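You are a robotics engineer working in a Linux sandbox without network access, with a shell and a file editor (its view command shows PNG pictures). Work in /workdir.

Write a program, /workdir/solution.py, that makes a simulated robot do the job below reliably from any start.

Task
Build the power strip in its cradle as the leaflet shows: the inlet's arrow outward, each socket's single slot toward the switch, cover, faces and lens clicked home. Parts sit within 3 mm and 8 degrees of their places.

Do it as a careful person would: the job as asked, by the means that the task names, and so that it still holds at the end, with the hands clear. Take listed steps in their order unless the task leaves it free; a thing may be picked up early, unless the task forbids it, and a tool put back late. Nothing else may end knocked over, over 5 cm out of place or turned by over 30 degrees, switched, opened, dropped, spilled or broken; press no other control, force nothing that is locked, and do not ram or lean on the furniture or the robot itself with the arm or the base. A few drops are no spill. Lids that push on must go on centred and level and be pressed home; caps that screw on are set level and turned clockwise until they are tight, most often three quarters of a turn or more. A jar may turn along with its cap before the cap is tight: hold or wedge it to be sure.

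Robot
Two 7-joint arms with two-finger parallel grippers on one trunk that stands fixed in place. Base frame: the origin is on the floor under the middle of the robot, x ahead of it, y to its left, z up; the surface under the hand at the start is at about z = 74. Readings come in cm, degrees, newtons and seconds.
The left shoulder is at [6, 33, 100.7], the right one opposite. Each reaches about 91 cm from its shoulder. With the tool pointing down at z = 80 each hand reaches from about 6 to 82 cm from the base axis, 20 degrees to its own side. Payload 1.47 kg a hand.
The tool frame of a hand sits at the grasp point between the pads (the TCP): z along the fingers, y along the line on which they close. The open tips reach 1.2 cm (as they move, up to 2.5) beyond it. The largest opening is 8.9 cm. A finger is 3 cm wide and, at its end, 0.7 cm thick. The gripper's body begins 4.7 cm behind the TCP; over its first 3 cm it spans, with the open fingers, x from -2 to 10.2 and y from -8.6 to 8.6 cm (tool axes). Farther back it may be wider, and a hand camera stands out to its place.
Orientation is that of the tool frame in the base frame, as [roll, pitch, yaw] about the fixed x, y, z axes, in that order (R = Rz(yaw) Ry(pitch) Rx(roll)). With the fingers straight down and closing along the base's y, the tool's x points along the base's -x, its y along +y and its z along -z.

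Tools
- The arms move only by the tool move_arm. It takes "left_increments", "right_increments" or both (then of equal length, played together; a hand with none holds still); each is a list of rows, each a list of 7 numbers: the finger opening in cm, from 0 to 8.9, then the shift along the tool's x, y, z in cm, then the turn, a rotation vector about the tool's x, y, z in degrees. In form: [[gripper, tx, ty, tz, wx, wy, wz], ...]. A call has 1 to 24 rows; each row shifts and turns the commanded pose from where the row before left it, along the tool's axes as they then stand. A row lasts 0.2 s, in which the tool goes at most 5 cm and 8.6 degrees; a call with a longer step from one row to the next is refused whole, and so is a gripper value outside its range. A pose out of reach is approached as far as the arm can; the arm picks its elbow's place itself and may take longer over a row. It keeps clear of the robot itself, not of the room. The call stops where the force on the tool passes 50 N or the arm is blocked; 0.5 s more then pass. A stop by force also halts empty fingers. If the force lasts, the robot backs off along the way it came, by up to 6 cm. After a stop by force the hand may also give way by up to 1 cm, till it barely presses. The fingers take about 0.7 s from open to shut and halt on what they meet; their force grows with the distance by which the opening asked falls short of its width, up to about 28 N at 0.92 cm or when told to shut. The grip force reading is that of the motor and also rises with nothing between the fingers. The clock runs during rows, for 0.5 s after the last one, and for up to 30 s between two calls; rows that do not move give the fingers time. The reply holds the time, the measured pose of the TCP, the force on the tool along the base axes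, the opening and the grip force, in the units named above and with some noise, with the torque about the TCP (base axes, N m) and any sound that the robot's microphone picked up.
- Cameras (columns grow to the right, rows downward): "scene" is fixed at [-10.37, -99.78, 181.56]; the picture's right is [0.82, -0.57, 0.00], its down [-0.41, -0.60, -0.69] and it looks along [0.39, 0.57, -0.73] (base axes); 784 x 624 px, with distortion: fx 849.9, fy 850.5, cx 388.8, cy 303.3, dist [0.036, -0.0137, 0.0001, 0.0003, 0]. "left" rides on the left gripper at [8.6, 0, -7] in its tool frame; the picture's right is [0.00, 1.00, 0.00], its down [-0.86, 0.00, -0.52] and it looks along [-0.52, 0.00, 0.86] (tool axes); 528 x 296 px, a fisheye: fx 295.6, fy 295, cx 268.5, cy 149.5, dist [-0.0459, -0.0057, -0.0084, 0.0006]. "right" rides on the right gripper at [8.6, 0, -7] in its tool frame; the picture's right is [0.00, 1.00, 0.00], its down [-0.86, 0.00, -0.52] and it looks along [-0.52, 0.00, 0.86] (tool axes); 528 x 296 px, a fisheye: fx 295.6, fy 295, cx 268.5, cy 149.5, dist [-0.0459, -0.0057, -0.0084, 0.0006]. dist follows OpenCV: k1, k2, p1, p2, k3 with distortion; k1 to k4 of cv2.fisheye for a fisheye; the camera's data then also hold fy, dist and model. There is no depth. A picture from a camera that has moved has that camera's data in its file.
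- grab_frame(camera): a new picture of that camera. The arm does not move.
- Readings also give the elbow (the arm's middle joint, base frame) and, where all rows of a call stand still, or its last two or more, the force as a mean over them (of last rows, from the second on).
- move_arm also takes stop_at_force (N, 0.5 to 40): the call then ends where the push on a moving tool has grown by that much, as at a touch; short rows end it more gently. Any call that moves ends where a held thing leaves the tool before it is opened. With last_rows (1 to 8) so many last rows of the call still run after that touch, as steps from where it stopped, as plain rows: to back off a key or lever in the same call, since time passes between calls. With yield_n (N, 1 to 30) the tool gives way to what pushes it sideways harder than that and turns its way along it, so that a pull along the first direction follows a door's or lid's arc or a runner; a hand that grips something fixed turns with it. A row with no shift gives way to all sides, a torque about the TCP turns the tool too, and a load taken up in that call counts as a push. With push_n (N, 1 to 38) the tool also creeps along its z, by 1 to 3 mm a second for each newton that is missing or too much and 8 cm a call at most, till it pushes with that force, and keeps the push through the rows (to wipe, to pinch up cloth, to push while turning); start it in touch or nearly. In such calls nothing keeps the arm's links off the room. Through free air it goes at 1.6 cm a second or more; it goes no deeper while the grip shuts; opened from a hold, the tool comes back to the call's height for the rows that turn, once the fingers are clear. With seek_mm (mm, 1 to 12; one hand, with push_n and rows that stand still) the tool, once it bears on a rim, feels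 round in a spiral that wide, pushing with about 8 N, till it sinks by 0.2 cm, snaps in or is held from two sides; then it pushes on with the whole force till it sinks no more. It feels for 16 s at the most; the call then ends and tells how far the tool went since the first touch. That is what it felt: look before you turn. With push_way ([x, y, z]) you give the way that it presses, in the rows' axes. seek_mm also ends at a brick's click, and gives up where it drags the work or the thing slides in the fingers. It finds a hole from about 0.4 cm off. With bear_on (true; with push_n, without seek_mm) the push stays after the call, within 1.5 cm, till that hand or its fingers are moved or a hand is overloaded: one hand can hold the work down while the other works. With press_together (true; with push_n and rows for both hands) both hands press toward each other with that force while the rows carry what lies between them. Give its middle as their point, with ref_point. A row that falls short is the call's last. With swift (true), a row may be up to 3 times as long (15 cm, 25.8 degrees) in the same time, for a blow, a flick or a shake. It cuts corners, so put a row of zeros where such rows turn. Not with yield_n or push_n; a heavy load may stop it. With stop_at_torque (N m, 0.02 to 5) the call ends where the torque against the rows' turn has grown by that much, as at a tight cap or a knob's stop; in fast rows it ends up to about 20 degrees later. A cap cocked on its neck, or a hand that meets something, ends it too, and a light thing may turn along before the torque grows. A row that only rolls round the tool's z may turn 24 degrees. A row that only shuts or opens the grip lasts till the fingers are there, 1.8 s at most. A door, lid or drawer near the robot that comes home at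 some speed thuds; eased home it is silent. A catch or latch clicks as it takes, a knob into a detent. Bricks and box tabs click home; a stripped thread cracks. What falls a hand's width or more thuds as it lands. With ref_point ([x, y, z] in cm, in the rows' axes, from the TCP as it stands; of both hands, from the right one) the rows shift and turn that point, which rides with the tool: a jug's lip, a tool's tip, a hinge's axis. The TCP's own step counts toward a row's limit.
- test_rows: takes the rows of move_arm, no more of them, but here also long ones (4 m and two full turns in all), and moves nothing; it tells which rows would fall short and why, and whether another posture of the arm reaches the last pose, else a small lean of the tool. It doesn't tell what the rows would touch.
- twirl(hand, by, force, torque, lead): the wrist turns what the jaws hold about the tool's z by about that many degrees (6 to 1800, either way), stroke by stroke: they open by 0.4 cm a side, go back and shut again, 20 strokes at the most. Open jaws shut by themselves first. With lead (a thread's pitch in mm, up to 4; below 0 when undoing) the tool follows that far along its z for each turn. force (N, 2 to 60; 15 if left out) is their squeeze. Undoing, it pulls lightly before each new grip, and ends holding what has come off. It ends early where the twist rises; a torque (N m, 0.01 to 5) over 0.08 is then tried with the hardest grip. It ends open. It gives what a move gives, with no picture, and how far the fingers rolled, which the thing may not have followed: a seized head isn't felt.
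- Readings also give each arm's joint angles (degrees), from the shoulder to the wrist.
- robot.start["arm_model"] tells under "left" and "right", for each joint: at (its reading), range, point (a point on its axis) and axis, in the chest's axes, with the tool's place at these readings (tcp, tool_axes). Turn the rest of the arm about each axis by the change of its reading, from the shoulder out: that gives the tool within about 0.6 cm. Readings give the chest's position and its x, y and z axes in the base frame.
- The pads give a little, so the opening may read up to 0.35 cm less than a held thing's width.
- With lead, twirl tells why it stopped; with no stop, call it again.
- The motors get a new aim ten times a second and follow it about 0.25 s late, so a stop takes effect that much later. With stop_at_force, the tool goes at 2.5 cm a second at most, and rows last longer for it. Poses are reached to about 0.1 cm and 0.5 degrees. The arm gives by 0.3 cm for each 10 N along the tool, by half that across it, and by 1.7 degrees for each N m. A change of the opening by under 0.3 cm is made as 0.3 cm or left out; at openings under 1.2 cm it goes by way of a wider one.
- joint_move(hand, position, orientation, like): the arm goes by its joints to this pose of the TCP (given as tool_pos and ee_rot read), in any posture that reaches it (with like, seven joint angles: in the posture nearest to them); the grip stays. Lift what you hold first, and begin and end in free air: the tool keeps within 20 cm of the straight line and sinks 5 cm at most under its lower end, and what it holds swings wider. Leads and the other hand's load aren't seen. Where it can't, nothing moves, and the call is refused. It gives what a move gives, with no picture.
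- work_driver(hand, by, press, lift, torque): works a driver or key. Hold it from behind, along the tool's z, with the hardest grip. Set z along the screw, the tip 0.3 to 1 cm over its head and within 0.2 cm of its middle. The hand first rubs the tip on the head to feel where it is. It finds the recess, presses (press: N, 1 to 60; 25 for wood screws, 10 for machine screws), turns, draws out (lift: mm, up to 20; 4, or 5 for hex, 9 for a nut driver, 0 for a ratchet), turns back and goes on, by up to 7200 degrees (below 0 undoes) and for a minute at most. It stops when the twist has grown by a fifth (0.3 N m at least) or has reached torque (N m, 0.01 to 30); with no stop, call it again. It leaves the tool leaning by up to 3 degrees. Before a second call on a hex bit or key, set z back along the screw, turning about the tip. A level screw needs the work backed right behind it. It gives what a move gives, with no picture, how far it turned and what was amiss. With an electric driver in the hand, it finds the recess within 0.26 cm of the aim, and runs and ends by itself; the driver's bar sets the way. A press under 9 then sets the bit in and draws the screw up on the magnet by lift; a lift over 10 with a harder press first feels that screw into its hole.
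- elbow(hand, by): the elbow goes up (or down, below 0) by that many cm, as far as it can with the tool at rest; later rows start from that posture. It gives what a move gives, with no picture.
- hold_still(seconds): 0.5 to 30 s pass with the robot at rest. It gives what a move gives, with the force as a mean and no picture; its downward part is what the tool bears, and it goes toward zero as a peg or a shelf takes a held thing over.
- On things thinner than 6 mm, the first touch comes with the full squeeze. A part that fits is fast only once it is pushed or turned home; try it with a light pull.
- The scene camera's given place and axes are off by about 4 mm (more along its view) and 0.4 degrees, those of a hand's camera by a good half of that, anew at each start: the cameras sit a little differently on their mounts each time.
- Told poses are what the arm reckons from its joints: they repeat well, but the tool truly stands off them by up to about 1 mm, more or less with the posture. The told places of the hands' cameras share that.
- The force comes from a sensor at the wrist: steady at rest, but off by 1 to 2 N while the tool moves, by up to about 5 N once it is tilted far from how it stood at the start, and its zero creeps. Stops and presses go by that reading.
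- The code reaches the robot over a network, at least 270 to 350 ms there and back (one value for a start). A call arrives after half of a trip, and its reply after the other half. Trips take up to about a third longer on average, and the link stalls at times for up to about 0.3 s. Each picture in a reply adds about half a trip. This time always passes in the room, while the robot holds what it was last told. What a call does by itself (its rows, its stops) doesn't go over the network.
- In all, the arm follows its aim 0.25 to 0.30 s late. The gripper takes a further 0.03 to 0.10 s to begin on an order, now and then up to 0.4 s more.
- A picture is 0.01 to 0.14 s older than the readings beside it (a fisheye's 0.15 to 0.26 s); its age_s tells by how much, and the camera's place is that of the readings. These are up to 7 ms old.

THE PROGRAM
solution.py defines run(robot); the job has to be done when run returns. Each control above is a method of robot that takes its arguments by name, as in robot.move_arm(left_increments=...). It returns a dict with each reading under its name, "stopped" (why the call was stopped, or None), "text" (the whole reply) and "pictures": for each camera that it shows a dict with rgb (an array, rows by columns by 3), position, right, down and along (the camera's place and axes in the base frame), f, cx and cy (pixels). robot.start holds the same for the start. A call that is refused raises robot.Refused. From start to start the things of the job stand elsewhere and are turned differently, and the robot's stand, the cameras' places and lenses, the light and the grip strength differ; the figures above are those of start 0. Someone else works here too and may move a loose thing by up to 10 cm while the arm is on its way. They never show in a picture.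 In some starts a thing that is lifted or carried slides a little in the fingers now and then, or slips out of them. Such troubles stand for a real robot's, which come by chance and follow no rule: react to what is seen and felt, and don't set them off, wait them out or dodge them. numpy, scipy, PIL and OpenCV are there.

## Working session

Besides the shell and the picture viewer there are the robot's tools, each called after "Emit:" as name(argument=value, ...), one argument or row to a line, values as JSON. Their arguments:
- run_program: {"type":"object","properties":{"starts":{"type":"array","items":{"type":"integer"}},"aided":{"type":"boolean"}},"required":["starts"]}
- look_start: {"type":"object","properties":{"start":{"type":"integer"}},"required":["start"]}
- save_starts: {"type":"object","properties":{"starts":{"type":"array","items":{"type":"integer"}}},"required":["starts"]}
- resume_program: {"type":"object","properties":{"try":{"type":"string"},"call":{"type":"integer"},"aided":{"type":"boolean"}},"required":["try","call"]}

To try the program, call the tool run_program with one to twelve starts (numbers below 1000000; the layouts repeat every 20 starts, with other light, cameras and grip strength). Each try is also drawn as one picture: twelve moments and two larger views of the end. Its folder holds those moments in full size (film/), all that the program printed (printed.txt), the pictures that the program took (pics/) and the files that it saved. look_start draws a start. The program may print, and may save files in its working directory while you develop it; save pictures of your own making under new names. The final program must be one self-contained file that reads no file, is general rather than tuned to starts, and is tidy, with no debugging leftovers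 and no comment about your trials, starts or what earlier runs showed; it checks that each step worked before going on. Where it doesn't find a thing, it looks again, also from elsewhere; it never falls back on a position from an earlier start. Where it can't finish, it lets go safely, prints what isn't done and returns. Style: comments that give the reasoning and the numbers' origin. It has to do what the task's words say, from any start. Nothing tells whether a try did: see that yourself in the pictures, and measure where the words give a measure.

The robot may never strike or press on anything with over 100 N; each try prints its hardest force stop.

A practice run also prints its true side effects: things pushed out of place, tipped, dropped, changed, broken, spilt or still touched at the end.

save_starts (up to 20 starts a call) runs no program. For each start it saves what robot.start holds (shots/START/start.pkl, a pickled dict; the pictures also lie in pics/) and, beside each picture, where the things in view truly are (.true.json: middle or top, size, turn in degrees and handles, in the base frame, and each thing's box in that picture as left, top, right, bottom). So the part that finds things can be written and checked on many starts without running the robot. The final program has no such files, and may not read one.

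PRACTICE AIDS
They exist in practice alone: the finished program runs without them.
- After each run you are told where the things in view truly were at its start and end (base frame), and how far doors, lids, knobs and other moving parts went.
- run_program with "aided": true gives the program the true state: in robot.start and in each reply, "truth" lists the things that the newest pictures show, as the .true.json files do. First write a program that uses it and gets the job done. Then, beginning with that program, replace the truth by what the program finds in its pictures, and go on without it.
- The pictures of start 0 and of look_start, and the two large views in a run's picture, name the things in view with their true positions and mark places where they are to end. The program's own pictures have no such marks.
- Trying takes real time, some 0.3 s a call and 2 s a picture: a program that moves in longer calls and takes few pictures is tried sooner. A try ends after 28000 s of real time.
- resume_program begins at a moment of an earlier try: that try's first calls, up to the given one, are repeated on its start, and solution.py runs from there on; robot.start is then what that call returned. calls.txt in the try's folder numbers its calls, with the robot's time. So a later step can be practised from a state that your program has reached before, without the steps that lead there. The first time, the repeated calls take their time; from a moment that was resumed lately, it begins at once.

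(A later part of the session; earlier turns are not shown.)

```bash
cd /workdir && cat src/c_parts.py src/d_find.py
```

```text
# --------------------------------------------------------------------------------------------------
# The kit. Sizes were taken from hand-camera pictures of the parts. A part's frame has z = 0 at its
# foot and x along the finished strip, with the switch end at -x.
# --------------------------------------------------------------------------------------------------

TABLE, LIGHT, DARK, RED, AMBER, GREEN, TAKEN = 1, 2, 4, 8, 16, 32, 64  # colour classes, as bits
PITCH, SOCKETS = 5.2, (-2.6, 2.6, 7.8, 13.0)
INLET_X, SWITCH_X, LAMP_X = -14.2, -10.2, -6.8
RAIL_X, RAIL_Y = 5.01, 1.9
PLATE, FLOOR, RIM, LID = 0.75, 0.3, 1.1, 3.1  # heights of the cradle's plate, the shell's floor and rim, the cover
SIDES = (-1, 1)


def walls(sx, sy, thick, z0, z1, x=0.0):
    """Four walls round a pocket of sx by sy."""
    return ([box(thick, sy + 2 * thick, z0, z1, x + s * (sx + thick) / 2) for s in SIDES]
            + [box(sx + 2 * thick, thick, z0, z1, x, s * (sy + thick) / 2) for s in SIDES])


def patch(sx, sy, z, x=0.0, y=0.0, angle=0.0):
    """The corners of a rectangle on a level face."""
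    corners = [(u * sx / 2, v * sy / 2, 0) for u, v in ((-1, -1), (1, -1), (1, 1), (-1, 1))]
    return apply(shift(x, y, z) @ turn(z=angle), corners)


class Kind:
    """One sort of thing: its edges, its coloured patches, and how it can be taken.

    It is looked for where its telltale colours show. turns is how many ways round it looks the same.
    A grip is (turn of the hand from closing along the part's y, width between the pads, height of the
    fingertips over its foot, place along its x); spare grips serve only to bring it nearer.
    """

    def __init__(self, name, shape, paint, telltale=None, count=1, turns=2, grips=(), spare_grips=()):
        self.name, self.shape, self.paint, self.telltale = name, shape, paint, telltale or paint[0][1]
        self.count, self.turns, self.grips, self.spare_grips = count, turns, list(grips), list(spare_grips)
        self.size = shape.high - shape.low
        self.length = self.size.max()
        self.middle = (shape.high + shape.low) / 2
        self.part, self.lie = self, np.eye(4)  # the kind that it is when upright, and that one's pose in this
        self.toppled = []  # the ways in which it may come to lie after a fall, each a kind of its own

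    def may_topple(self, tilt, turns, angles):
        """Add a way to lie. angles are the turns of a hand whose lean can tip it toward its feet."""
        corners = apply(tilt, np.vstack(self.shape.solids))
        low, high = corners.min(0), corners.max(0)
        lie, size = shift(*-(low + high)[:2] / 2, -low[2]) @ tilt, high - low

        def grip(angle):
            return angle, size[1 - angle // 90 % 2], max(0.1, min(size[2] / 2 - 0.1, 0.25), size[2] - 2.0), 0

        kind = Kind("toppled " + self.name, self.shape.placed(lie), [(apply(lie, c), colour) for c, colour in self.paint],
                    self.telltale, turns=turns, grips=[grip(a) for a in angles],
                    spare_grips=[grip(90)] * (90 not in angles and self.length < 9))
        kind.part, kind.lie = self, lie
        self.toppled.append(kind)


def cradle_kind():
    plate, mark = box(38.0, 9.2, 0, PLATE), patch(1.17, 0.77, PLATE, -10.0, -4.0)
    guides = [box(0.6, 6.8, PLATE, 1.45, s * 16.35, 0, (0.2 * (s > 0), 0.2 * (s < 0), 0, 0), 0.2) for s in SIDES]
    guides += [box(4.75, 0.55, PLATE, 1.45, s * 13.88, u * 3.125, (0, 0, 0.2 * (u > 0), 0.2 * (u < 0)), 0.2)
               for s in SIDES for u in SIDES]
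    shape = Shape([plate] + guides, [mark], step=0.3, rounding=0.08)
    return Kind("cradle", shape, [(plate, LIGHT)] + [(g, DARK | LIGHT) for g in guides] + [(mark, RED)], turns=1)


def shell_kind():
    solids = [box(31.9, 5.5, 0.05, FLOOR)] + walls(31.4, 5.0, 0.3, 0.1, RIM)
    pockets = [(2.26, 3.06, 0.82, INLET_X), (2.06, 2.66, 1.04, SWITCH_X), (1.08, 2.28, 1.4, LAMP_X)]
    for sx, sy, top, x in pockets + [(3.05, 2.66, 0.72, x) for x in SOCKETS]:
        solids += walls(sx, sy, 0.23, 0.1, top, x)
    for s in SIDES:
        solids += [box(1.22, 0.24, 0.2, 1.8, x, s * 2.37) for x in (-8.6, 5.4)]  # the cover's catches
        solids += [box(0.82, 0.19, 0.2, RIM, x, s * RAIL_Y + u * 0.345) for x in (0.0, 10.4) for u in SIDES]
        solids += [box(0.21, 0.56, 0.2, RIM, RAIL_X + u * 10.17, s * RAIL_Y) for u in SIDES]
        solids += [box(0.35, 0.35, 0.2, 1.8, u * 15.43, s * 2.34) for u in SIDES]
    return Kind("shell", Shape(solids, step=0.3, plain=[0]), [(box(32.0, 5.6, 0, RIM), LIGHT)], turns=1,
                grips=[(0, 5.6, 0.2, x) for x in (0.0, -2.0, 2.0, -4.5, 4.5)])


def cover_kind():
    body = box(32.0, 5.6, 0, LID)
    holes = [patch(3.6, 3.2, LID, x) for x in SOCKETS]
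    holes += [patch(0.92, 0.92, LID, LAMP_X), patch(2.19, 2.78, LID, SWITCH_X)]
    paint = [(body, LIGHT)] + [(h, TABLE | DARK) for h in holes]
    return Kind("cover", Shape([body], holes, step=0.3, rounding=0.3), paint, turns=1,
                grips=[(0, 5.6, 1.2, x) for x in (0.0, -2.0, 2.0, -4.5, 4.5)])


def plain_kind(name, paint, prints=(), rounding=0.0, **more):
    """A thing whose coloured solids are all there is to its shape."""
    solids = [corners for corners, _ in paint if np.ptp(corners[:, 2]) > 0]
    return Kind(name, Shape(solids, prints, step=0.3 if np.ptp(solids[0][:, 0]) > 9 else 0.12, rounding=rounding),
                paint, **more)


METAL = AMBER | DARK | GREEN  # brass mirrors the table from the side
ARROW = np.array([(-0.77, 0, 3.0), (0.65, -0.66, 3.0), (0.65, 0.66, 3.0)])
SLOTS = [patch(0.89, 0.26, 1.48, -0.79)] + [patch(0.89, 0.26, 1.48, 0.51, s * 0.75, -30 * s) for s in SIDES]
COPPER = [patch(1.2, 0.4, 1.7, x) for x in (-7.8, -2.6, 2.6, 7.8)]  # over a rail's top edge, 0.9 cm down its sides
COPPER += [patch(1.2, 0.9, s * 0.2, x, 1.25)[:, [0, 2, 1]] for x in (-7.8, -2.6, 2.6, 7.8) for s in SIDES]
ON_REST = [shift(0, s * RAIL_Y, 0.4) for s in SIDES]

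CRADLE, SHELL, COVER = cradle_kind(), shell_kind(), cover_kind()
# A rail is taken beside the shell's catch at its middle, and no deeper than the shell's rim allows.
RAIL = plain_kind("rail", [(box(20.0, 0.4, 0, 1.7), METAL)], COPPER, telltale=AMBER, count=2,
                  grips=[(0, 0.4, 0.95, x) for x in (-2.2, 2.2, -2.8, 2.8)])
REST = plain_kind("rail rest", [(box(10.0, 5.55, 0, 0.42), METAL)]
                  + [(box(1.2, 5.6, 0.42, 1.08, s * 4.4), METAL) for s in SIDES])
RACK = plain_kind("rails on their rest", REST.paint + [(apply(T, RAIL.paint[0][0]), METAL) for T in ON_REST],
                  telltale=AMBER)
INLET = plain_kind("inlet", [(box(2.2, 3.0, 0, 3.0), DARK), (ARROW, LIGHT)], [ARROW], turns=1,
                   grips=[(90, 2.2, 1.6, 0), (0, 3.0, 1.6, 0)])
SWITCH = plain_kind("switch", [(box(2.0, 2.6, 0, 4.03, 0, 0, (0.2,) * 4, 0.2), DARK), (box(1.5, 2.1, 4.03, 4.4), RED)],
                    telltale=DARK | RED, grips=[(0, 2.6, 2.2, 0), (90, 2.0, 2.4, 0)])
RESISTOR = plain_kind("resistor", [(drum(0.5, -1.0, 1.0)[:, [0, 2, 1]] + (0, 0, 0.5), RED)],
                      grips=[(90, 1.0, 0.27, 0)], spare_grips=[(0, 3.8, 0.15, 0)])
BLOCK = plain_kind("contact block", [(box(3.0, 2.6, 0, 1.7), DARK | AMBER)]
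                   + [(w, DARK) for w in walls(1.68, 2.22, 0.2, 1.7, 2.04)] + [(box(1.0, 2.68, 0.7, 1.6), METAL)],
                   telltale=DARK, count=4, grips=[(90, 3.0, 0.85, 0), (0, 2.65, 0.5, 0)])
SHUTTER = plain_kind("shutter", [(box(1.41, 2.01, 0.05, 1.2, 0, 0, (0.15,) * 4, 0.17), AMBER)], count=4,
                     grips=[(0, 2.0, 0.55, 0), (90, 1.4, 0.55, 0)])
FACE = plain_kind("socket face", [(box(4.42, 4.2, 0.63, 1.48), LIGHT), (box(3.5, 3.1, 0, 0.63), LIGHT | DARK)], SLOTS,
                  rounding=0.18, count=4, turns=1, grips=[(0, 4.2, 0.87, 0), (90, 4.4, 0.87, 0)])
LENS = plain_kind("lens", [(drum(0.755, 0.64, 1.44), GREEN), (drum(0.41, 0, 0.64), GREEN | DARK)], turns=12,
                  grips=[(a, 1.5, 0.8, 0) for a in range(0, 180, 30)])
SMALL_KINDS = (INLET, SWITCH, RESISTOR, BLOCK, SHUTTER, FACE, LENS)
RAIL.may_topple(turn(x=90), 1, [0])
for part in (INLET, SWITCH, BLOCK, SHUTTER, FACE, LENS):
    for side in range(0, 360 // part.turns, 90):
        part.may_topple(turn(y=-90) @ turn(z=side), 1, [0])  # on a side, with its foot toward +x
    part.may_topple(turn(x=180), part.turns, range(0, 360, 90))  # on its head


class Thing:
    def __init__(self, kind, pose, seen_from=0.0):
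        self.kind, self.pose = kind, pose
        self.seen_from = seen_from  # how far off the camera was that told what it is; 0 if that is certain
        self.might_be = None  # the kind of part, missing and perhaps toppled, that it could be mistaken for
        self.loose = kind is not CRADLE

    @property
    def middle(self):
        return apply(self.pose, self.kind.middle)

    def moved(self, x):
        """Its pose after a shift and a turn about its middle (six numbers, base axes)."""
        return shift(*self.middle) @ twist(x) @ shift(*-self.middle) @ self.pose


# --------------------------------------------------------------------------------------------------
# The hand, in the tool's frame. Sizes are the task's, filled in from the other hand's pictures.
# --------------------------------------------------------------------------------------------------

def tip_reach(width):
    """How far the tips stand beyond the TCP: they swing on 5.47 cm links (found by touch)."""
    return 2.54 - 5.47 + np.sqrt(5.47 ** 2 - (width / 2 - 0.95) ** 2)


def finger_solids(width, more=0.0):
    """Pad, rib and links of both fingers, all grown by more."""
    tip, solids = tip_reach(width), []
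    for s in SIDES:
        def slab(wide, inner, outer, z):
            return [(x * (wide + more), s * (width / 2 + y), tip + z + more)
                    for x in SIDES for y in (inner - more, outer + more)]
        solids += [slab(1.5, 0, 0.68, 0) + slab(1.5, 0, 0.68, -4.5),
                   slab(1.2, 0.6, 1.3, -1.0) + slab(1.2, 0.6, 1.3, -4.5),
                   slab(1.9, 0.1, 1.6, -3.9) + slab(1.9, -0.3, 5.2 - 0.12 * width, -6.6)]
    return [np.array(s) for s in solids]


@functools.lru_cache(None)
def finger_shape(width):
    """What the fingers hide from the camera, with a margin for its blur and its mounting."""
    return Shape(finger_solids(width, 0.15), step=0.5)


@functools.lru_cache(None)
def hand_shape(width):
    body = [box(4.0, 17.2, -9.0, -5.2), box(7.2, 11.2, -14.0, -4.7), box(3.0, 6.0, -14.0, -9.0, -5.0),
            box(7.0, 5.0, -11.0, -5.2, 6.8), box(10.0, 10.0, -30.0, -14.0)]
    return Shape(finger_solids(width) + body, step=0.4)


# --------------------------------------------------------------------------------------------------
# Finding things: their coloured outlines are tried on a picture that is laid out on the table top
# --------------------------------------------------------------------------------------------------

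def colour_classes(image):
    """One class for each pixel. The blue table top serves as the grey card for the colour cast."""
    blue = image[(image[..., 2] > 1.5 * image[..., 0]) & (image[..., 2] > 50)]
    if len(blue) > 3000:
        image = image * (np.float32([57, 92, 129]) / np.median(blue, 0))
    r, g, b = image.transpose(2, 0, 1)
    tests = [(b > 1.5 * r) & (b > 1.15 * g) & (b > 62), (r > 1.85 * g) & (r > 70), (g > 1.4 * r) & (g > 1.15 * b),
             (r > 1.45 * b) & (g > 1.15 * b), image.max(2) < 88]
    labels = np.select(tests, [TABLE, RED, GREEN, AMBER, DARK], LIGHT).astype(np.uint8)
    fringe = (labels == LIGHT) & grown(labels == TABLE, 2)  # a strong colour blurred into the blue looks grey
    for colour in (RED, GREEN, AMBER):
        labels[fringe & grown(labels == colour, 1)] = colour
    return labels


def grown(mask, pixels):
    size = 2 * int(round(pixels)) + 1
    return cv2.dilate(mask.astype(np.uint8), cv2.getStructuringElement(cv2.MORPH_ELLIPSE, (size, size))) > 0


NO_EDGE = 0.2  # support under this speaks against an edge
Match = collections.namedtuple("Match", "gain share table in_view free thing")


class TopView:
    """A view's colour classes as a camera in its place would see them looking straight down.

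    Columns go along the base's x, rows along its y; 0 stands for what the picture does not show.
    """
    HALF, FOCAL = 330, 220.0  # pixels; sight lines flatter than 34 degrees are left out

    def __init__(self, view, level, outline=None):
        self.view, self.level, self.eye = view, level, view.pose[:3, 3]
        self.scale = self.FOCAL / (self.eye[2] - level)  # pixels to the cm on the table
        labels = colour_classes(view.image)
        for solid in view.fingers.solids:
            corners = view.project(apply(view.tool, solid)).astype(np.int32)
            cv2.fillConvexPoly(labels, cv2.convexHull(corners), 0)
        labels[grown(labels == 0, 4)] = 0
        grid = np.dstack(np.meshgrid(*[np.arange(2 * self.HALF)] * 2))
        uv = view.project(self.on_table(grid)).astype(np.float32)
        self.labels = cv2.remap(labels, uv, None, cv2.INTER_NEAREST)
        if outline is not None:  # beyond it, the floor and the table's wooden rim have colours of the kit
            inside = np.zeros(self.labels.shape, np.uint8)
            cv2.fillConvexPoly(inside, self.cast(np.insert(outline, 2, level, axis=1)).astype(np.int32), 1)
            self.labels[(inside == 0) & (self.labels & (LIGHT | DARK | AMBER) > 0)] = TAKEN

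    def on_table(self, pixels):
        xy = (np.asarray(pixels) - self.HALF) / self.scale + self.eye[:2]
        return np.concatenate([xy, np.full_like(xy[..., :1], self.level)], -1)

    def cast(self, points):
        d = points - self.eye
        return d[..., :2] / np.maximum(-d[..., 2:], 1.0) * self.FOCAL + self.HALF

    def paint(self, thing, step=1, margin=0):
        """The thing's colours as they should show, at every step-th pixel, and where that patch begins."""
        solids = [apply(thing.pose, corners) for corners, _ in thing.kind.paint]
        shadows = [self.cast(s) for s in solids]
        low = np.floor(np.vstack(shadows).min(0)).astype(int) - margin * step
        size = ((np.vstack(shadows).max(0) - low) // step).astype(int) + margin + 2
        fine = np.zeros(3 * size[::-1], np.uint8)
        eye = apply(inv(thing.pose), self.eye)
        for n, ((corners, colour), shadow) in enumerate(zip(thing.kind.paint, shadows)):
            behind = n > 0 and hidden(thing.kind.shape.planes[:1], eye, corners.mean(0)[None])[0]
            layer = np.zeros_like(fine)
            cv2.fillConvexPoly(layer, cv2.convexHull(((shadow - low) * 48 / step + 16).astype(np.int32)), 1, shift=4)
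            fine[(layer > 0) & ((fine == 0) | (not behind))] = colour
        return fine[1::3, 1::3], low

    def covers(self, thing):
        return norm(thing.middle - self.eye) < 2.2 * (self.eye[2] - self.level) + thing.kind.length / 2

    def take(self, thing):
        """Mark the thing's pixels as accounted for."""
        if self.covers(thing):
            patch, low = self.paint(thing, margin=8)
            rows, columns = np.nonzero(grown(patch > 0, min(8, 1 + 0.25 * self.scale)))
            rows, columns = (np.clip(a, 0, 2 * self.HALF - 1) for a in (rows + low[1], columns + low[0]))
            self.labels[rows, columns] = np.where(self.labels[rows, columns] > TABLE, TAKEN, self.labels[rows, columns])

    def match(self, thing, radius=0.0, detail=6.0):
        """Slide the thing by up to radius to where its colours fit best, at about detail pixels to the cm.

        gain is the cm2 of the right colour less those of a wrong one, and share that as a part of its
        outline. in_view is the part of it that the picture covers; table is the part of that, and free the
        part of its rim, where the table shows.
        """
        step = max(1, int(round(self.scale / detail)))
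        rim = 1 + int(0.4 * self.scale / step + thing.kind.length / 25)
        patch, low = self.paint(thing, step, rim + 3)
        slack = int(np.ceil(radius * self.scale / step))
        window = np.c_[step * np.eye(2), low - slack * step], [n + 2 * slack for n in patch.shape[::-1]]
        seen = cv2.warpAffine(self.labels, *window, flags=cv2.INTER_NEAREST | cv2.WARP_INVERSE_MAP)
        known = (seen > 0) & (seen != TAKEN)

        def tally(values, mask):
            return cv2.matchTemplate(values.astype(np.float32), mask.astype(np.float32), cv2.TM_CCORR)

        # Colour that goes on past the outline counts against the thing; its marks count double.
        ring, main = grown(patch > 0, rim) & (patch == 0), thing.kind.paint[0][1]
        gain = -0.5 * tally(known & (seen != TABLE), ring)
        for colour in {colour for _, colour in thing.kind.paint}:
            gain += tally(known * np.where(seen & colour > 0, 1, -1), patch == colour) * (1 if colour & (main | TABLE) else 2)
        row, column = np.unravel_index(gain.argmax(), gain.shape)
        there = seen[row:row + patch.shape[0], column:column + patch.shape[1]]
        per_cm = self.FOCAL / (self.eye[2] - thing.middle[2]) / step
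        pose = shift((column - slack) / per_cm, (row - slack) / per_cm) @ thing.pose
        area = max(((patch > 0) & (there != TAKEN)).sum(), 0.5 * (patch > 0).sum(), 1)
        beyond = there[grown(patch > 0, rim + 2) & ~ring & (patch == 0)]
        body, outline = there[(patch > 0) & (patch & TABLE == 0)], (patch > 0) | ring
        return Match(gain[row, column] / per_cm ** 2, gain[row, column] / area,
                     (body == TABLE).sum() / max((body > 0).sum(), 1), (there[outline] > 0).sum() / max(outline.sum(), 1),
                     np.isin(beyond[beyond > 0], (TABLE, TAKEN)).sum() / max((beyond > 0).sum(), 1),
                     Thing(thing.kind, pose, norm(thing.middle - self.eye)))

    def best_match(self, kind, pixel):
        """The best of all turns of a thing of that kind near the pixel: coarsely first, then finely."""
        long = kind.length > 9
        spot = self.on_table(pixel)
        spot += (self.eye - spot) * kind.middle[2] / (self.eye[2] - self.level)
        thing = Thing(kind, shift(spot[0], spot[1], self.level))
        pitch = 6.0 if long else 20.0
        rounds = [(np.arange(0, 180, pitch), *((9.0, 1.7) if long else (2.5, 4.0))), ((0, 180), 7.0 if long else 0.6, 4.0),
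                  (np.arange(-2, 3) * pitch / 3, 0.6, 4.0 if long else 7.0)]
        for turns, slide, detail in rounds:
            turned = [Thing(kind, thing.moved([0, 0, 0, 0, 0, a])) for a in turns]
            best = max((self.match(t, slide, detail) for t in turned), key=lambda m: m.gain)
            thing = best.thing
            if best.share < 0.2 or best.free < 0.3:
                break
        return best

    def seeds(self, kinds):
        """Places on the table where a colour is not accounted for, with the kinds that could be there."""
        found = []
        for colour in (LIGHT, DARK, AMBER, RED, GREEN):
            blobs = cv2.morphologyEx((self.labels == colour).astype(np.uint8), cv2.MORPH_OPEN, np.ones((2, 2)))
            count, number, stats, _ = cv2.connectedComponentsWithStats(blobs)
            areas = stats[:, cv2.CC_STAT_AREA] / self.scale ** 2
            for n in np.flatnonzero(areas[1:] > 0.7) + 1:
                pixels = np.argwhere(number == n)[:, ::-1]
                fits = [k for k in kinds if k.telltale & colour and (areas[n] > 4 if k.length > 9 else areas[n] < 70)]
                for group, cell in (([k for k in fits if k.length > 9], 14.0), ([k for k in fits if k.length < 9], 6.0)):
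                    # A large patch may be several things that touch, so it is tried piece by piece.
                    pieces = np.ceil((np.ptp(pixels, axis=0) + 1) / (cell * self.scale))
                    index = ((pixels - pixels.min(0)) * pieces // (np.ptp(pixels, axis=0) + 1)) @ (1, 100)
                    for i in np.unique(index) if group else ():
                        found.append((areas[n] + 1e4 * (cell > 9), colour, pixels[index == i], group))
        return [f[1:] for f in sorted(found, key=lambda f: -f[0])]

    def find(self, kinds):
        """The things of these kinds that lie wholly in view and are not yet accounted for."""
        things = []
        for colour, pixels, group in self.seeds(kinds):
            pixels = pixels[self.labels[pixels[:, 1], pixels[:, 0]] == colour]
            if len(pixels) < 0.7 * self.scale ** 2:
                continue
            matches = [self.best_match(kind, pixels.mean(0)) for kind in group]
            matches = sorted((m for m in matches if min(m.share, m.free) > 0.3), key=lambda m: -m.gain)
            long = group[0].length > 9
            for match in matches[:1 + long]:  # shell and cover have the same outline
                if all(np.greater((match.share, match.in_view, match.free), (0.6, 0.92, 0.75) if long else (0.3, 0.98, 0.55))):
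                    thing = sharpened([match.thing], [self.view])
                    edges = edge_support(self.view, thing)
                    dbg_find(self.view, thing, match, edges)  #D
                    # The less sure the colours are, the more of the edges have to be there.
                    if len(edges) > 12 and edges.mean() > max(0.35, (1.3 if long else 1.0) - match.share):
                        things.append(thing)
                        self.take(thing)
                        break
        return things


def fit_thing(thing, view, slack=0.35, height=0.0):
    """The thing moved so that its edges lie on the picture's: its ends by about slack, and height in z."""
    yaw, tilt = np.minimum(8.0, np.degrees(1.4 * np.array([slack, height]) / thing.kind.length))
    back = inv(view.pose)
    x, _ = fit_edges([(view, thing.kind.shape, lambda x: back @ thing.moved(x))],
                     np.maximum([slack, slack, height, tilt, tilt, yaw], 1e-4))
    fitted = Thing(thing.kind, thing.moved(x), thing.seen_from)
    if thing.kind.length < 9:
        return fitted
    # Long edges say nothing of where a thing is along them, and its marks repeat with the sockets.
    if cross_support(view, fitted)[1] < 0.55:
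        pixel = norm(fitted.middle - view.pose[:3, 3]) / view.data["f"]
        fitted = best_slide(fitted, view, np.arange(-PITCH / 2, PITCH / 2, pixel))
    return best_slide(fitted, view, PITCH * np.array([-2, -1, 1, 2]))


def best_slide(thing, view, slides):
    """The thing slid along itself by one of these, if the edges across it speak clearly for that."""
    slid = [Thing(thing.kind, thing.pose @ shift(by), thing.seen_from) for by in slides]
    return max(slid + [thing], key=lambda t: cross_support(view, t)[0] + 1.5 * (t is thing))


def cross_support(view, thing):
    """For the edges across a long thing: what they speak for it in all, and their mean support."""
    index, _, uv, normal = seen_edges(view, thing.kind.shape, inv(view.pose) @ thing.pose)
    across = np.abs(thing.kind.shape.tangents[index, 0]) < 0.5
    points = support(view, uv[across], normal[across])
    return (points - NO_EDGE).sum(), points.sum() / max(len(points), 1)


def edge_support(view, thing):
    return support(view, *seen_edges(view, thing.kind.shape, inv(view.pose) @ thing.pose)[2:])


def shows(view, thing):
    """Whether the picture has the thing's edges: a true fit scores 0.5 to 0.9, a false one under 0.3.

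    A contact block is black on black within its outline, and scores less in the hand's shadow.
    """
    points = edge_support(view, thing)
    return len(points) > 12 and points.mean() > (0.28 if thing.kind.part is BLOCK else 0.38)


def shows_lengthwise(view, thing):
    """The same, and not slid along itself: from near by a rail's ends and copper bands give 5 or more."""
    return shows(view, thing) and (thing.kind is not RAIL or cross_support(view, thing)[0] > 3)


def sharpened(things, views):
    """The likeliest of the things in its likeliest turn, fitted to the first view.

    Outlines hardly tell turns and ways to lie apart, but pockets, holes, slots, bevels and the arrow do.
    Pictures from several sides are taken close by, where a true edge is plain and more is asked of it.
    """
    tries, least = [], NO_EDGE if len(views) == 1 else 0.5
    for thing in things:
        for angle in range(0, 360 // thing.kind.turns, 180 if thing.kind.length > 9 else 90):
            first = fit_thing(Thing(thing.kind, thing.moved([0, 0, 0, 0, 0, angle]), thing.seen_from), views[0])
            fits = [first] + [fit_thing(first, view) for view in views[1:]]
            tries.append((sum((edge_support(*pair) - least).sum() for pair in zip(views, fits)), first))
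    dbg_tries(tries, views)  #D
    return max(tries, key=lambda pair: pair[0])[1]
```

```bash
cd /workdir && cat src/e_arm.py src/f_bench.py
```

```text
# --------------------------------------------------------------------------------------------------
# The arms
# --------------------------------------------------------------------------------------------------

OPEN = 8.9


class Trouble(Exception):
    """A step did not work out; the text says how."""


class NoWay(Trouble):
    """A hand cannot get to where it was sent."""


class Slip(Trouble):
    def __init__(self, kind, where):
        super().__init__(f"the {kind.name} slipped out of the fingers")
        self.part, self.where = kind.part, where


class Kinematics:
    """One arm, from robot.start["arm_model"], used with its elbow straight up (third joint at 0)."""

    def __init__(self, start, hand):
        model = start["arm_model"][hand]
        chest = np.eye(4)
        chest[:3, :3] = np.array(start["chest axes"], float).T
        chest[:3, 3] = start["chest position"]
        self.at = np.array(model["at"], float)
        self.limits = np.array(model["range"], float)
        self.points = apply(chest, model["point"])
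        self.axes = np.array(model["axis"], float) @ chest[:3, :3].T
        self.axes /= norm(self.axes, axis=1, keepdims=True)
        self.tool = shift(*model["tcp"])
        self.tool[:3, :3] = Rotation.from_matrix(np.array(model["tool_axes"], float).T).as_matrix()
        self.tool = chest @ self.tool
        self.shoulder = self.points[0]

    def forward(self, q):
        """The tool's pose, and a point and the axis of each joint."""
        steps = Rotation.from_rotvec(self.axes * np.radians(q - self.at)[:, None]).as_matrix()
        T, points, axes = np.eye(4), np.zeros((7, 3)), np.zeros((7, 3))
        for i, step in enumerate(steps):
            points[i], axes[i] = apply(T, self.points[i]), T[:3, :3] @ self.axes[i]
            T[:3, 3] = points[i] - T[:3, :3] @ step @ self.points[i]
            T[:3, :3] = T[:3, :3] @ step
        return T @ self.tool, points, axes

    def azimuth(self, T):
        d = T[:3, 3] - self.shoulder
        return np.degrees(np.arctan2(d[1], d[0]))

    def solve(self, T):
        """Joint angles for the pose, or None (damped least squares from a half-bent arm)."""
        q = np.array([self.azimuth(T) * self.axes[0, 2], 0, 0, 100, 0, 80, 0.0])
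        now, _, axes = self.forward(q)
        q[6] = wrap((heading(T) - heading(now)) * np.sign(axes[6, 2]))
        for _ in range(20):
            now, points, axes = self.forward(q)
            error = np.r_[T[:3, 3] - now[:3, 3], 30 * cv2.Rodrigues(T[:3, :3] @ now[:3, :3].T)[0][:, 0]]
            if norm(error) < 0.05:
                return wrap(q)
            J = np.vstack([np.cross(axes, now[:3, 3] - points).T, 30 * axes.T])
            J[:, 2] = 0
            step = np.degrees(J.T @ np.linalg.solve(J @ J.T + 0.5 * np.eye(6), error))
            q += step * min(1.0, 25 / np.abs(step).max())
        return None

    def reaches(self, T, spare=1.0):
        """Whether all joints stay inside their range, with degrees to spare for a drifted elbow.

        The elbow is straight at 23 degrees, and the wrist would flip round where its bend passes 0. The
        robot halts a wrist that comes within some 9 cm of the line through its shoulders.
        """
        if abs(wrap(heading(T) - self.azimuth(T))) < 14 * spare:
            return False
        q, margins = self.solve(T), spare * np.array([10, 5, 0, 4, 10, 5, 17])
        if q is None or (q < self.limits[:, 0] + margins).any() or (q > self.limits[:, 1] - margins).any():
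            return False
        ahead, aside, above = self.forward(q)[1][5] - self.shoulder * (1, 0, 1)
        clear = ahead + np.clip(above - 12, 0, 5) > 11 + 3 * spare or abs(aside) > 52
        return clear and q[3] > 28 + 12 * spare and q[5] > 4 + 6 * spare


def reading_pose(reply, hand):
    T = shift(*reply[hand + "_tool_pos"])
    T[:3, :3] = Rotation.from_euler("xyz", reply[hand + "_ee_rot"], degrees=True).as_matrix()
    return T


def between(a, b, step=4.8):
    """Poses from a to b on a straight line, in steps that one row can take."""
    move, rotation = b[:3, 3] - a[:3, 3], untwist(inv(a) @ b)[3:]
    n = int(max(norm(move) / step, norm(rotation) / 8.2)) + 1
    return [shift(*(move * i / n)) @ a @ turn(*(rotation * i / n)) for i in range(1, n + 1)]


class Arm:
    def __init__(self, robot, hand):
        self.robot, self.hand = robot, hand
        self.side = 1 if hand == "left" else -1
        self.kinematics = Kinematics(robot.start, hand)
        self.lens = np.zeros(6)
        self.load = None  # (thing, its pose in the tool's frame) while the fingers hold it
        self.held_width = 0.0
        self.snapped = False  # whether a snap has been heard since the last grasp
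        self.read(robot.start)
        self.aim, self.opening = self.pose, min(self.width, OPEN)
        self.mount = inv(self.pose) @ told_pose(robot.start["pictures"][hand])

    def read(self, reply):
        self.reply, self.pose = reply, reading_pose(reply, self.hand)
        self.width = reply[self.hand + "_gripper_width"]
        self.force = np.array(reply[self.hand + "_wrist_force"], float)  #D
        self.snapped |= "snap" in str(reply.get("heard"))
        self.joints = np.array(reply[self.hand + "_joint angles"], float)

    def look(self):
        return View(self.robot.grab_frame(camera=self.hand)["pictures"][self.hand], self)

    def play(self, poses, **options):
        """Send the tool through the poses, one row each. Gives the reason if it was stopped."""
        steps = [untwist(inv(a) @ b) for a, b in zip([self.aim] + poses, poses)]
        for first in range(0, len(steps), 24):
            rows = [[float(v) for v in (self.opening, *step)] for step in steps[first:first + 24]]
            self.read(self.robot.move_arm(**{self.hand + "_increments": rows}, **options))
            self.aim = poses[first + len(rows) - 1]
            dbg_move(self, rows, options)  #D
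            off = untwist(inv(self.pose) @ self.aim)
            stopped = self.reply["stopped"] or (norm(off[:3]) > 1.2 or norm(off[3:]) > 3) and "the arm fell short"
            if stopped:
                break
        # Rows count from the commanded pose, which is not told. The arm leaves steps under 0.08 cm and
        # 0.5 degrees for later, so that much of the difference from the reading is still owed.
        if stopped and "stop_at_force" in options:
            self.aim = shift(z=self.pose[2, 3] - self.aim[2, 3]) @ self.aim
        elif stopped:
            self.aim = self.pose
        elif norm(steps[-1][:3]) > 0.1:
            self.aim = self.pose @ turn(*np.clip(off[3:], -0.4, 0.4))
        if self.load and (self.width < self.held_width - 0.25 or "left the tool" in str(stopped)):
            (thing, held), self.load, self.aim = self.load, None, self.pose
            raise Slip(thing.kind, (self.pose @ held)[:3, 3])
        return stopped

    def go(self, poses, **options):
        """The same where nothing should be in the way."""
        stopped = self.play(poses, **options)
        if stopped:
            raise Trouble(f"the {self.hand} hand was stopped: {stopped}")

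    def rise(self, by):
        self.go(between(self.aim, shift(z=by) @ self.aim, 2.5))

    def grip(self, opening):
        self.opening = float(np.clip(opening, 0.0, OPEN))
        self.play([self.aim])

    def sink(self, T, force, beyond=0.0, step=0.5):
        """Line up over T and go down to it, or beyond it, till the push has grown by force.

        Gives how far above T the tool is then.
        """
        over = shift(z=self.aim[2, 3] - T[2, 3] - 0.15) @ T
        self.play(between(self.aim, over) + between(over, shift(z=-beyond) @ T, step), stop_at_force=force)
        return self.pose[2, 3] - T[2, 3]

    def swing(self, T):
        """To the pose by the joints, which also puts the elbow back on top. For an empty hand, high up."""
        angles = Rotation.from_matrix(T[:3, :3]).as_euler("xyz", degrees=True)
        self.read(self.robot.joint_move(hand=self.hand, position=T[:3, 3].tolist(), orientation=angles.tolist(),
                                        like=self.kinematics.solve(T).tolist()))
        dbg("swing", self.hand, self.joints, self.reply["stopped"])  #D
        self.aim = self.pose

    def lift_elbow(self):
        """The elbow drifts sideways as the hand turns; on top it is clear of the table and the other arm."""
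        if abs(self.joints[2]) > 35:
            self.read(self.robot.elbow(hand=self.hand, by=40.0))
            dbg("elbow", self.joints, (self.pose - self.aim)[:3, 3], self.reply["stopped"])  #D

    def course(self, a, b):
        """Poses from a to b along a straight line, turning the way round that the last joint allows.

        That joint is at its stop where the camera faces the shoulder, so the hand's heading is counted
        from there, 0 to 360, and changes evenly.
        """
        azimuth = self.kinematics.azimuth
        round_a, round_b = ((heading(T) - azimuth(T)) % 360 for T in (a, b))
        path = []
        for t in np.linspace(0, 1, int(norm((b - a)[:3, 3]) / 4.5 + abs(round_b - round_a) / 30) + 2)[1:]:
            T = shift(*(a + (b - a) * t)[:3, 3])
            lean = lean_of(a) + (lean_of(b) - lean_of(a)) * t
            T = b if t == 1 else tool_pose(T[:3, 3], azimuth(T) + round_a + (round_b - round_a) * t, lean)
            path += between(path[-1] if path else a, T)
        return path


# --------------------------------------------------------------------------------------------------
# What is known of the table
# --------------------------------------------------------------------------------------------------

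class Bench:
    CELL = 0.5
    SPOTS = np.dstack(np.meshgrid(np.arange(0, 125, CELL), np.arange(-100, 100, CELL), indexing="ij"))

    def __init__(self, level):
        self.level = level
        self.things = []
        self.bare = np.zeros(self.SPOTS.shape[:2], bool)  # where the table top has been seen
        self.stands = []  # tall things that are not of the kit, as shapes in the base frame
        self.upset = None  # the kind of part that may lie toppled, since one has fallen or gone missing

    def all_of(self, kind):
        return [t for t in self.things if t.kind.part is kind]

    def loose(self, kind):
        return [t for t in self.all_of(kind) if t.loose]

    def note_table(self, view):
        top = TopView(view, self.level)
        uv = top.cast(np.insert(self.SPOTS, 2, self.level, axis=2)).astype(np.float32)
        self.bare |= cv2.remap(top.labels, uv, None, cv2.INTER_NEAREST) == TABLE

    def outline(self):
        """The corners of the table top, as cells of the map."""
        seen = cv2.morphologyEx(self.bare.astype(np.uint8), cv2.MORPH_OPEN, np.ones((5, 5)))
        if not seen.any():
            raise Trouble("the table was not seen")
        return cv2.convexHull(cv2.findNonZero(seen))[:, 0]

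    def over_table(self, thing):
        """A small part may lie half on the table's rim; a long thing found there is the rim itself."""
        row, column = (thing.middle[:2] - self.SPOTS[0, 0]) / self.CELL
        inward = cv2.pointPolygonTest(self.outline(), (column, row), True) * self.CELL
        return inward > (1.0 if thing.kind.length > 9 else -1.2)

    def top_view(self, view):
        columns, rows = self.outline().T
        return TopView(view, self.level, self.SPOTS[rows, columns])

    def note_all(self, views):
        """Start from a set of pictures. The table's outline comes first, since it tells what lies on it."""
        for view in views:
            self.note_table(view)
        for view in views:
            self.note(view)
        self.mark_stands()

    def note(self, view, afresh=None):
        """Bring the list of things up to date with a picture; afresh is one to be found anew in it."""
        self.note_table(view)
        top = self.top_view(view)
        doubted = []
        for thing in sorted(self.things, key=lambda t: t.loose):
            distance, long = norm(thing.middle - top.eye), thing.kind.length > 9
            if thing.loose and top.covers(thing):
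                match = top.match(thing)
                if match.in_view > (0.3 if long else 0.9) and match.table > 0.45:
                    self.things.remove(thing)
                    dbg("gone", thing.kind.name, thing.middle, match[:-1])  #D
                    continue
                if not long and match.in_view > 0.99 and distance < (9 if thing is afresh else 0.75) * thing.seen_from:
                    self.things.remove(thing)
                    doubted.append(thing)
                    continue
            top.take(thing)
        self.look_on_rest(top)
        # Long things take long to look for, so that is done only while one is missing.
        kinds = [k for k in (CRADLE, SHELL, COVER, RAIL) if len(self.all_of(k)) < k.count]
        kinds += [RACK] * (RAIL in kinds and not self.all_of(REST))
        for thing in top.find(kinds + list(SMALL_KINDS) + (self.upset.toppled if self.upset else [])):
            self.add(thing, top)
        self.things += [t for t in doubted if t is not afresh and all(norm(t.middle - u.middle) > 2 for u in self.things)]
        dbg_view("note", view, self.things)  #D

    def look_on_rest(self, top):
        """For rails in the rest's two slots, where they begin, and where one that slips may drop back."""
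        for rest, T in itertools.product(self.all_of(REST), ON_REST):
            rail = Thing(RAIL, rest.pose @ T, norm(rest.middle - top.eye))
            if len(self.all_of(RAIL)) < RAIL.count and top.covers(rail):
                rail = fit_thing(rail, top.view)
                match = top.match(rail)
                if (match.in_view > 0.7 and match.table < 0.2 and shows(top.view, rail)
                        and all(norm(rail.middle - t.middle) > 3 for t in self.all_of(RAIL))):
                    self.things.append(rail)
                    top.take(rail)

    def add(self, thing, top):
        """Enter a find. Pieces of a long thing, or its shadow, may pass for a small part that cuts into it."""
        clash = [t for t in self.things if gap(t.kind.shape, t.pose, thing.kind.shape, thing.pose) < -0.15]
        if thing.kind.length > 9:
            self.things = [t for t in self.things if t not in clash or t.kind.length > 9 or not t.loose]
        elif any(t.kind.length > 9 for t in clash):
            return
        if thing.kind is RACK:
            self.things.append(Thing(REST, thing.pose, thing.seen_from))
            self.look_on_rest(top)
        elif self.over_table(thing) and all(norm(thing.middle - t.middle) > 1.2 for t in self.things):
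            if self.upset and self.upset.toppled and self.upset.telltale & thing.kind.telltale:
                thing.might_be = self.upset
            self.things.append(thing)

    def identify(self, thing, views):
        """Put in the thing's place what pictures from all round show it to be, if anything."""
        self.things.remove(thing)
        top = self.top_view(views[0])
        for other in self.things:
            top.take(other)
        kinds = [k for k in [*SMALL_KINDS, RAIL, *thing.might_be.toppled]
                 if k.telltale & thing.might_be.telltale and (k.length > 9) == (thing.kind.length > 9)]
        guesses = [Thing(k, top.best_match(k, top.cast(thing.middle)).thing.pose) for k in kinds]
        best = sharpened(guesses or [Thing(thing.kind, thing.pose)], [view.behind(self.things) for view in views])
        for v in views: dbg_view("identify", v, [best])  #D
        if shows(views[0].behind(self.things), best):
            self.things.append(best)

    def mark_stands(self):
        """Any large piece of the table that nothing of the kit accounts for is taken for the leaflet's stand.

        It gets the stand's 35 cm of height, and leans away from the robot by 14 degrees (the stand's is 17).
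        """
        unknown = np.zeros(self.bare.shape, np.uint8)
        cv2.fillConvexPoly(unknown, self.outline(), 1)
        unknown[self.bare | grown(self.footprints(), 2)] = 0
        count, number = cv2.connectedComponents(cv2.morphologyEx(unknown, cv2.MORPH_OPEN, np.ones((15, 15))))
        self.stands = []
        for n in range(1, count):
            foot = self.SPOTS[number == n]
            hull = ConvexHull(foot)
            lengths = norm(np.diff(foot[hull.simplices], axis=1)[:, 0], axis=1)
            front = hull.equations[np.argmax(-lengths * hull.equations[:, 0])]
            foot = foot[hull.vertices]
            depth = -(foot @ front[:2] + front[2])
            crest = foot - np.maximum(35 * np.tan(np.radians(14)) - depth, 0)[:, None] * front[:2]
            solid = np.vstack([np.insert(foot, 2, self.level, axis=1), np.insert(crest, 2, self.level + 35, axis=1)])
            self.stands.append(Shape([solid], step=1.0))
            dbg("stand", foot.tolist(), front)  #D

    def cells(self, points):
        return ((points[..., :2] - self.SPOTS[0, 0]) / self.CELL).round().astype(np.int32)

    def at(self, chart, points):
        """The values of a map under the points; those beyond it get its border's."""
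        return chart[tuple(np.clip(self.cells(points), 0, np.array(chart.shape) - 1).T)]

    def footprints(self):
        covered = np.zeros(self.bare.shape, np.uint8)
        for thing in self.things:
            foot = self.cells(apply(thing.pose, np.vstack(thing.kind.shape.solids)))
            cv2.fillConvexPoly(covered, cv2.convexHull(foot[:, ::-1].copy()), 1)
        return covered > 0

    def table(self):
        """The map of bare table, without the specks in it."""
        return cv2.morphologyEx(self.bare.astype(np.uint8), cv2.MORPH_CLOSE, np.ones((3, 3)))

    def spaces(self):
        """The map of how far the nearest thing is, or the table's edge."""
        return cv2.distanceTransform(self.table() * ~self.footprints(), cv2.DIST_L2, 3) * self.CELL

    def clear_for(self, kind, pose, but=None):
        """Whether such a thing would lie wholly on bare table there, 2 cm from all else."""
        return self.at(self.table(), apply(pose, kind.shape.points)).all() and self.room(kind.shape, pose, [but]) >= 2.0

    def room_to_stands(self, shape, pose):
        return min([2.0] + [gap(stand, np.eye(4), shape, pose) for stand in self.stands])

    def room(self, shape, pose, skip=()):
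        """How far a shape at that pose is from the nearest thing, up to 2 cm."""
        points = apply(pose, shape.points)
        low = points[points[:, 2] < self.level + 8]  # nothing of the kit stands higher
        near = [t for t in self.things if t not in skip
                and norm(low - t.middle, axis=1).min(initial=99) < 0.75 * t.kind.length + 2]
        return min([self.room_to_stands(shape, pose)] + [gap(t.kind.shape, t.pose, shape, pose) for t in near])
```

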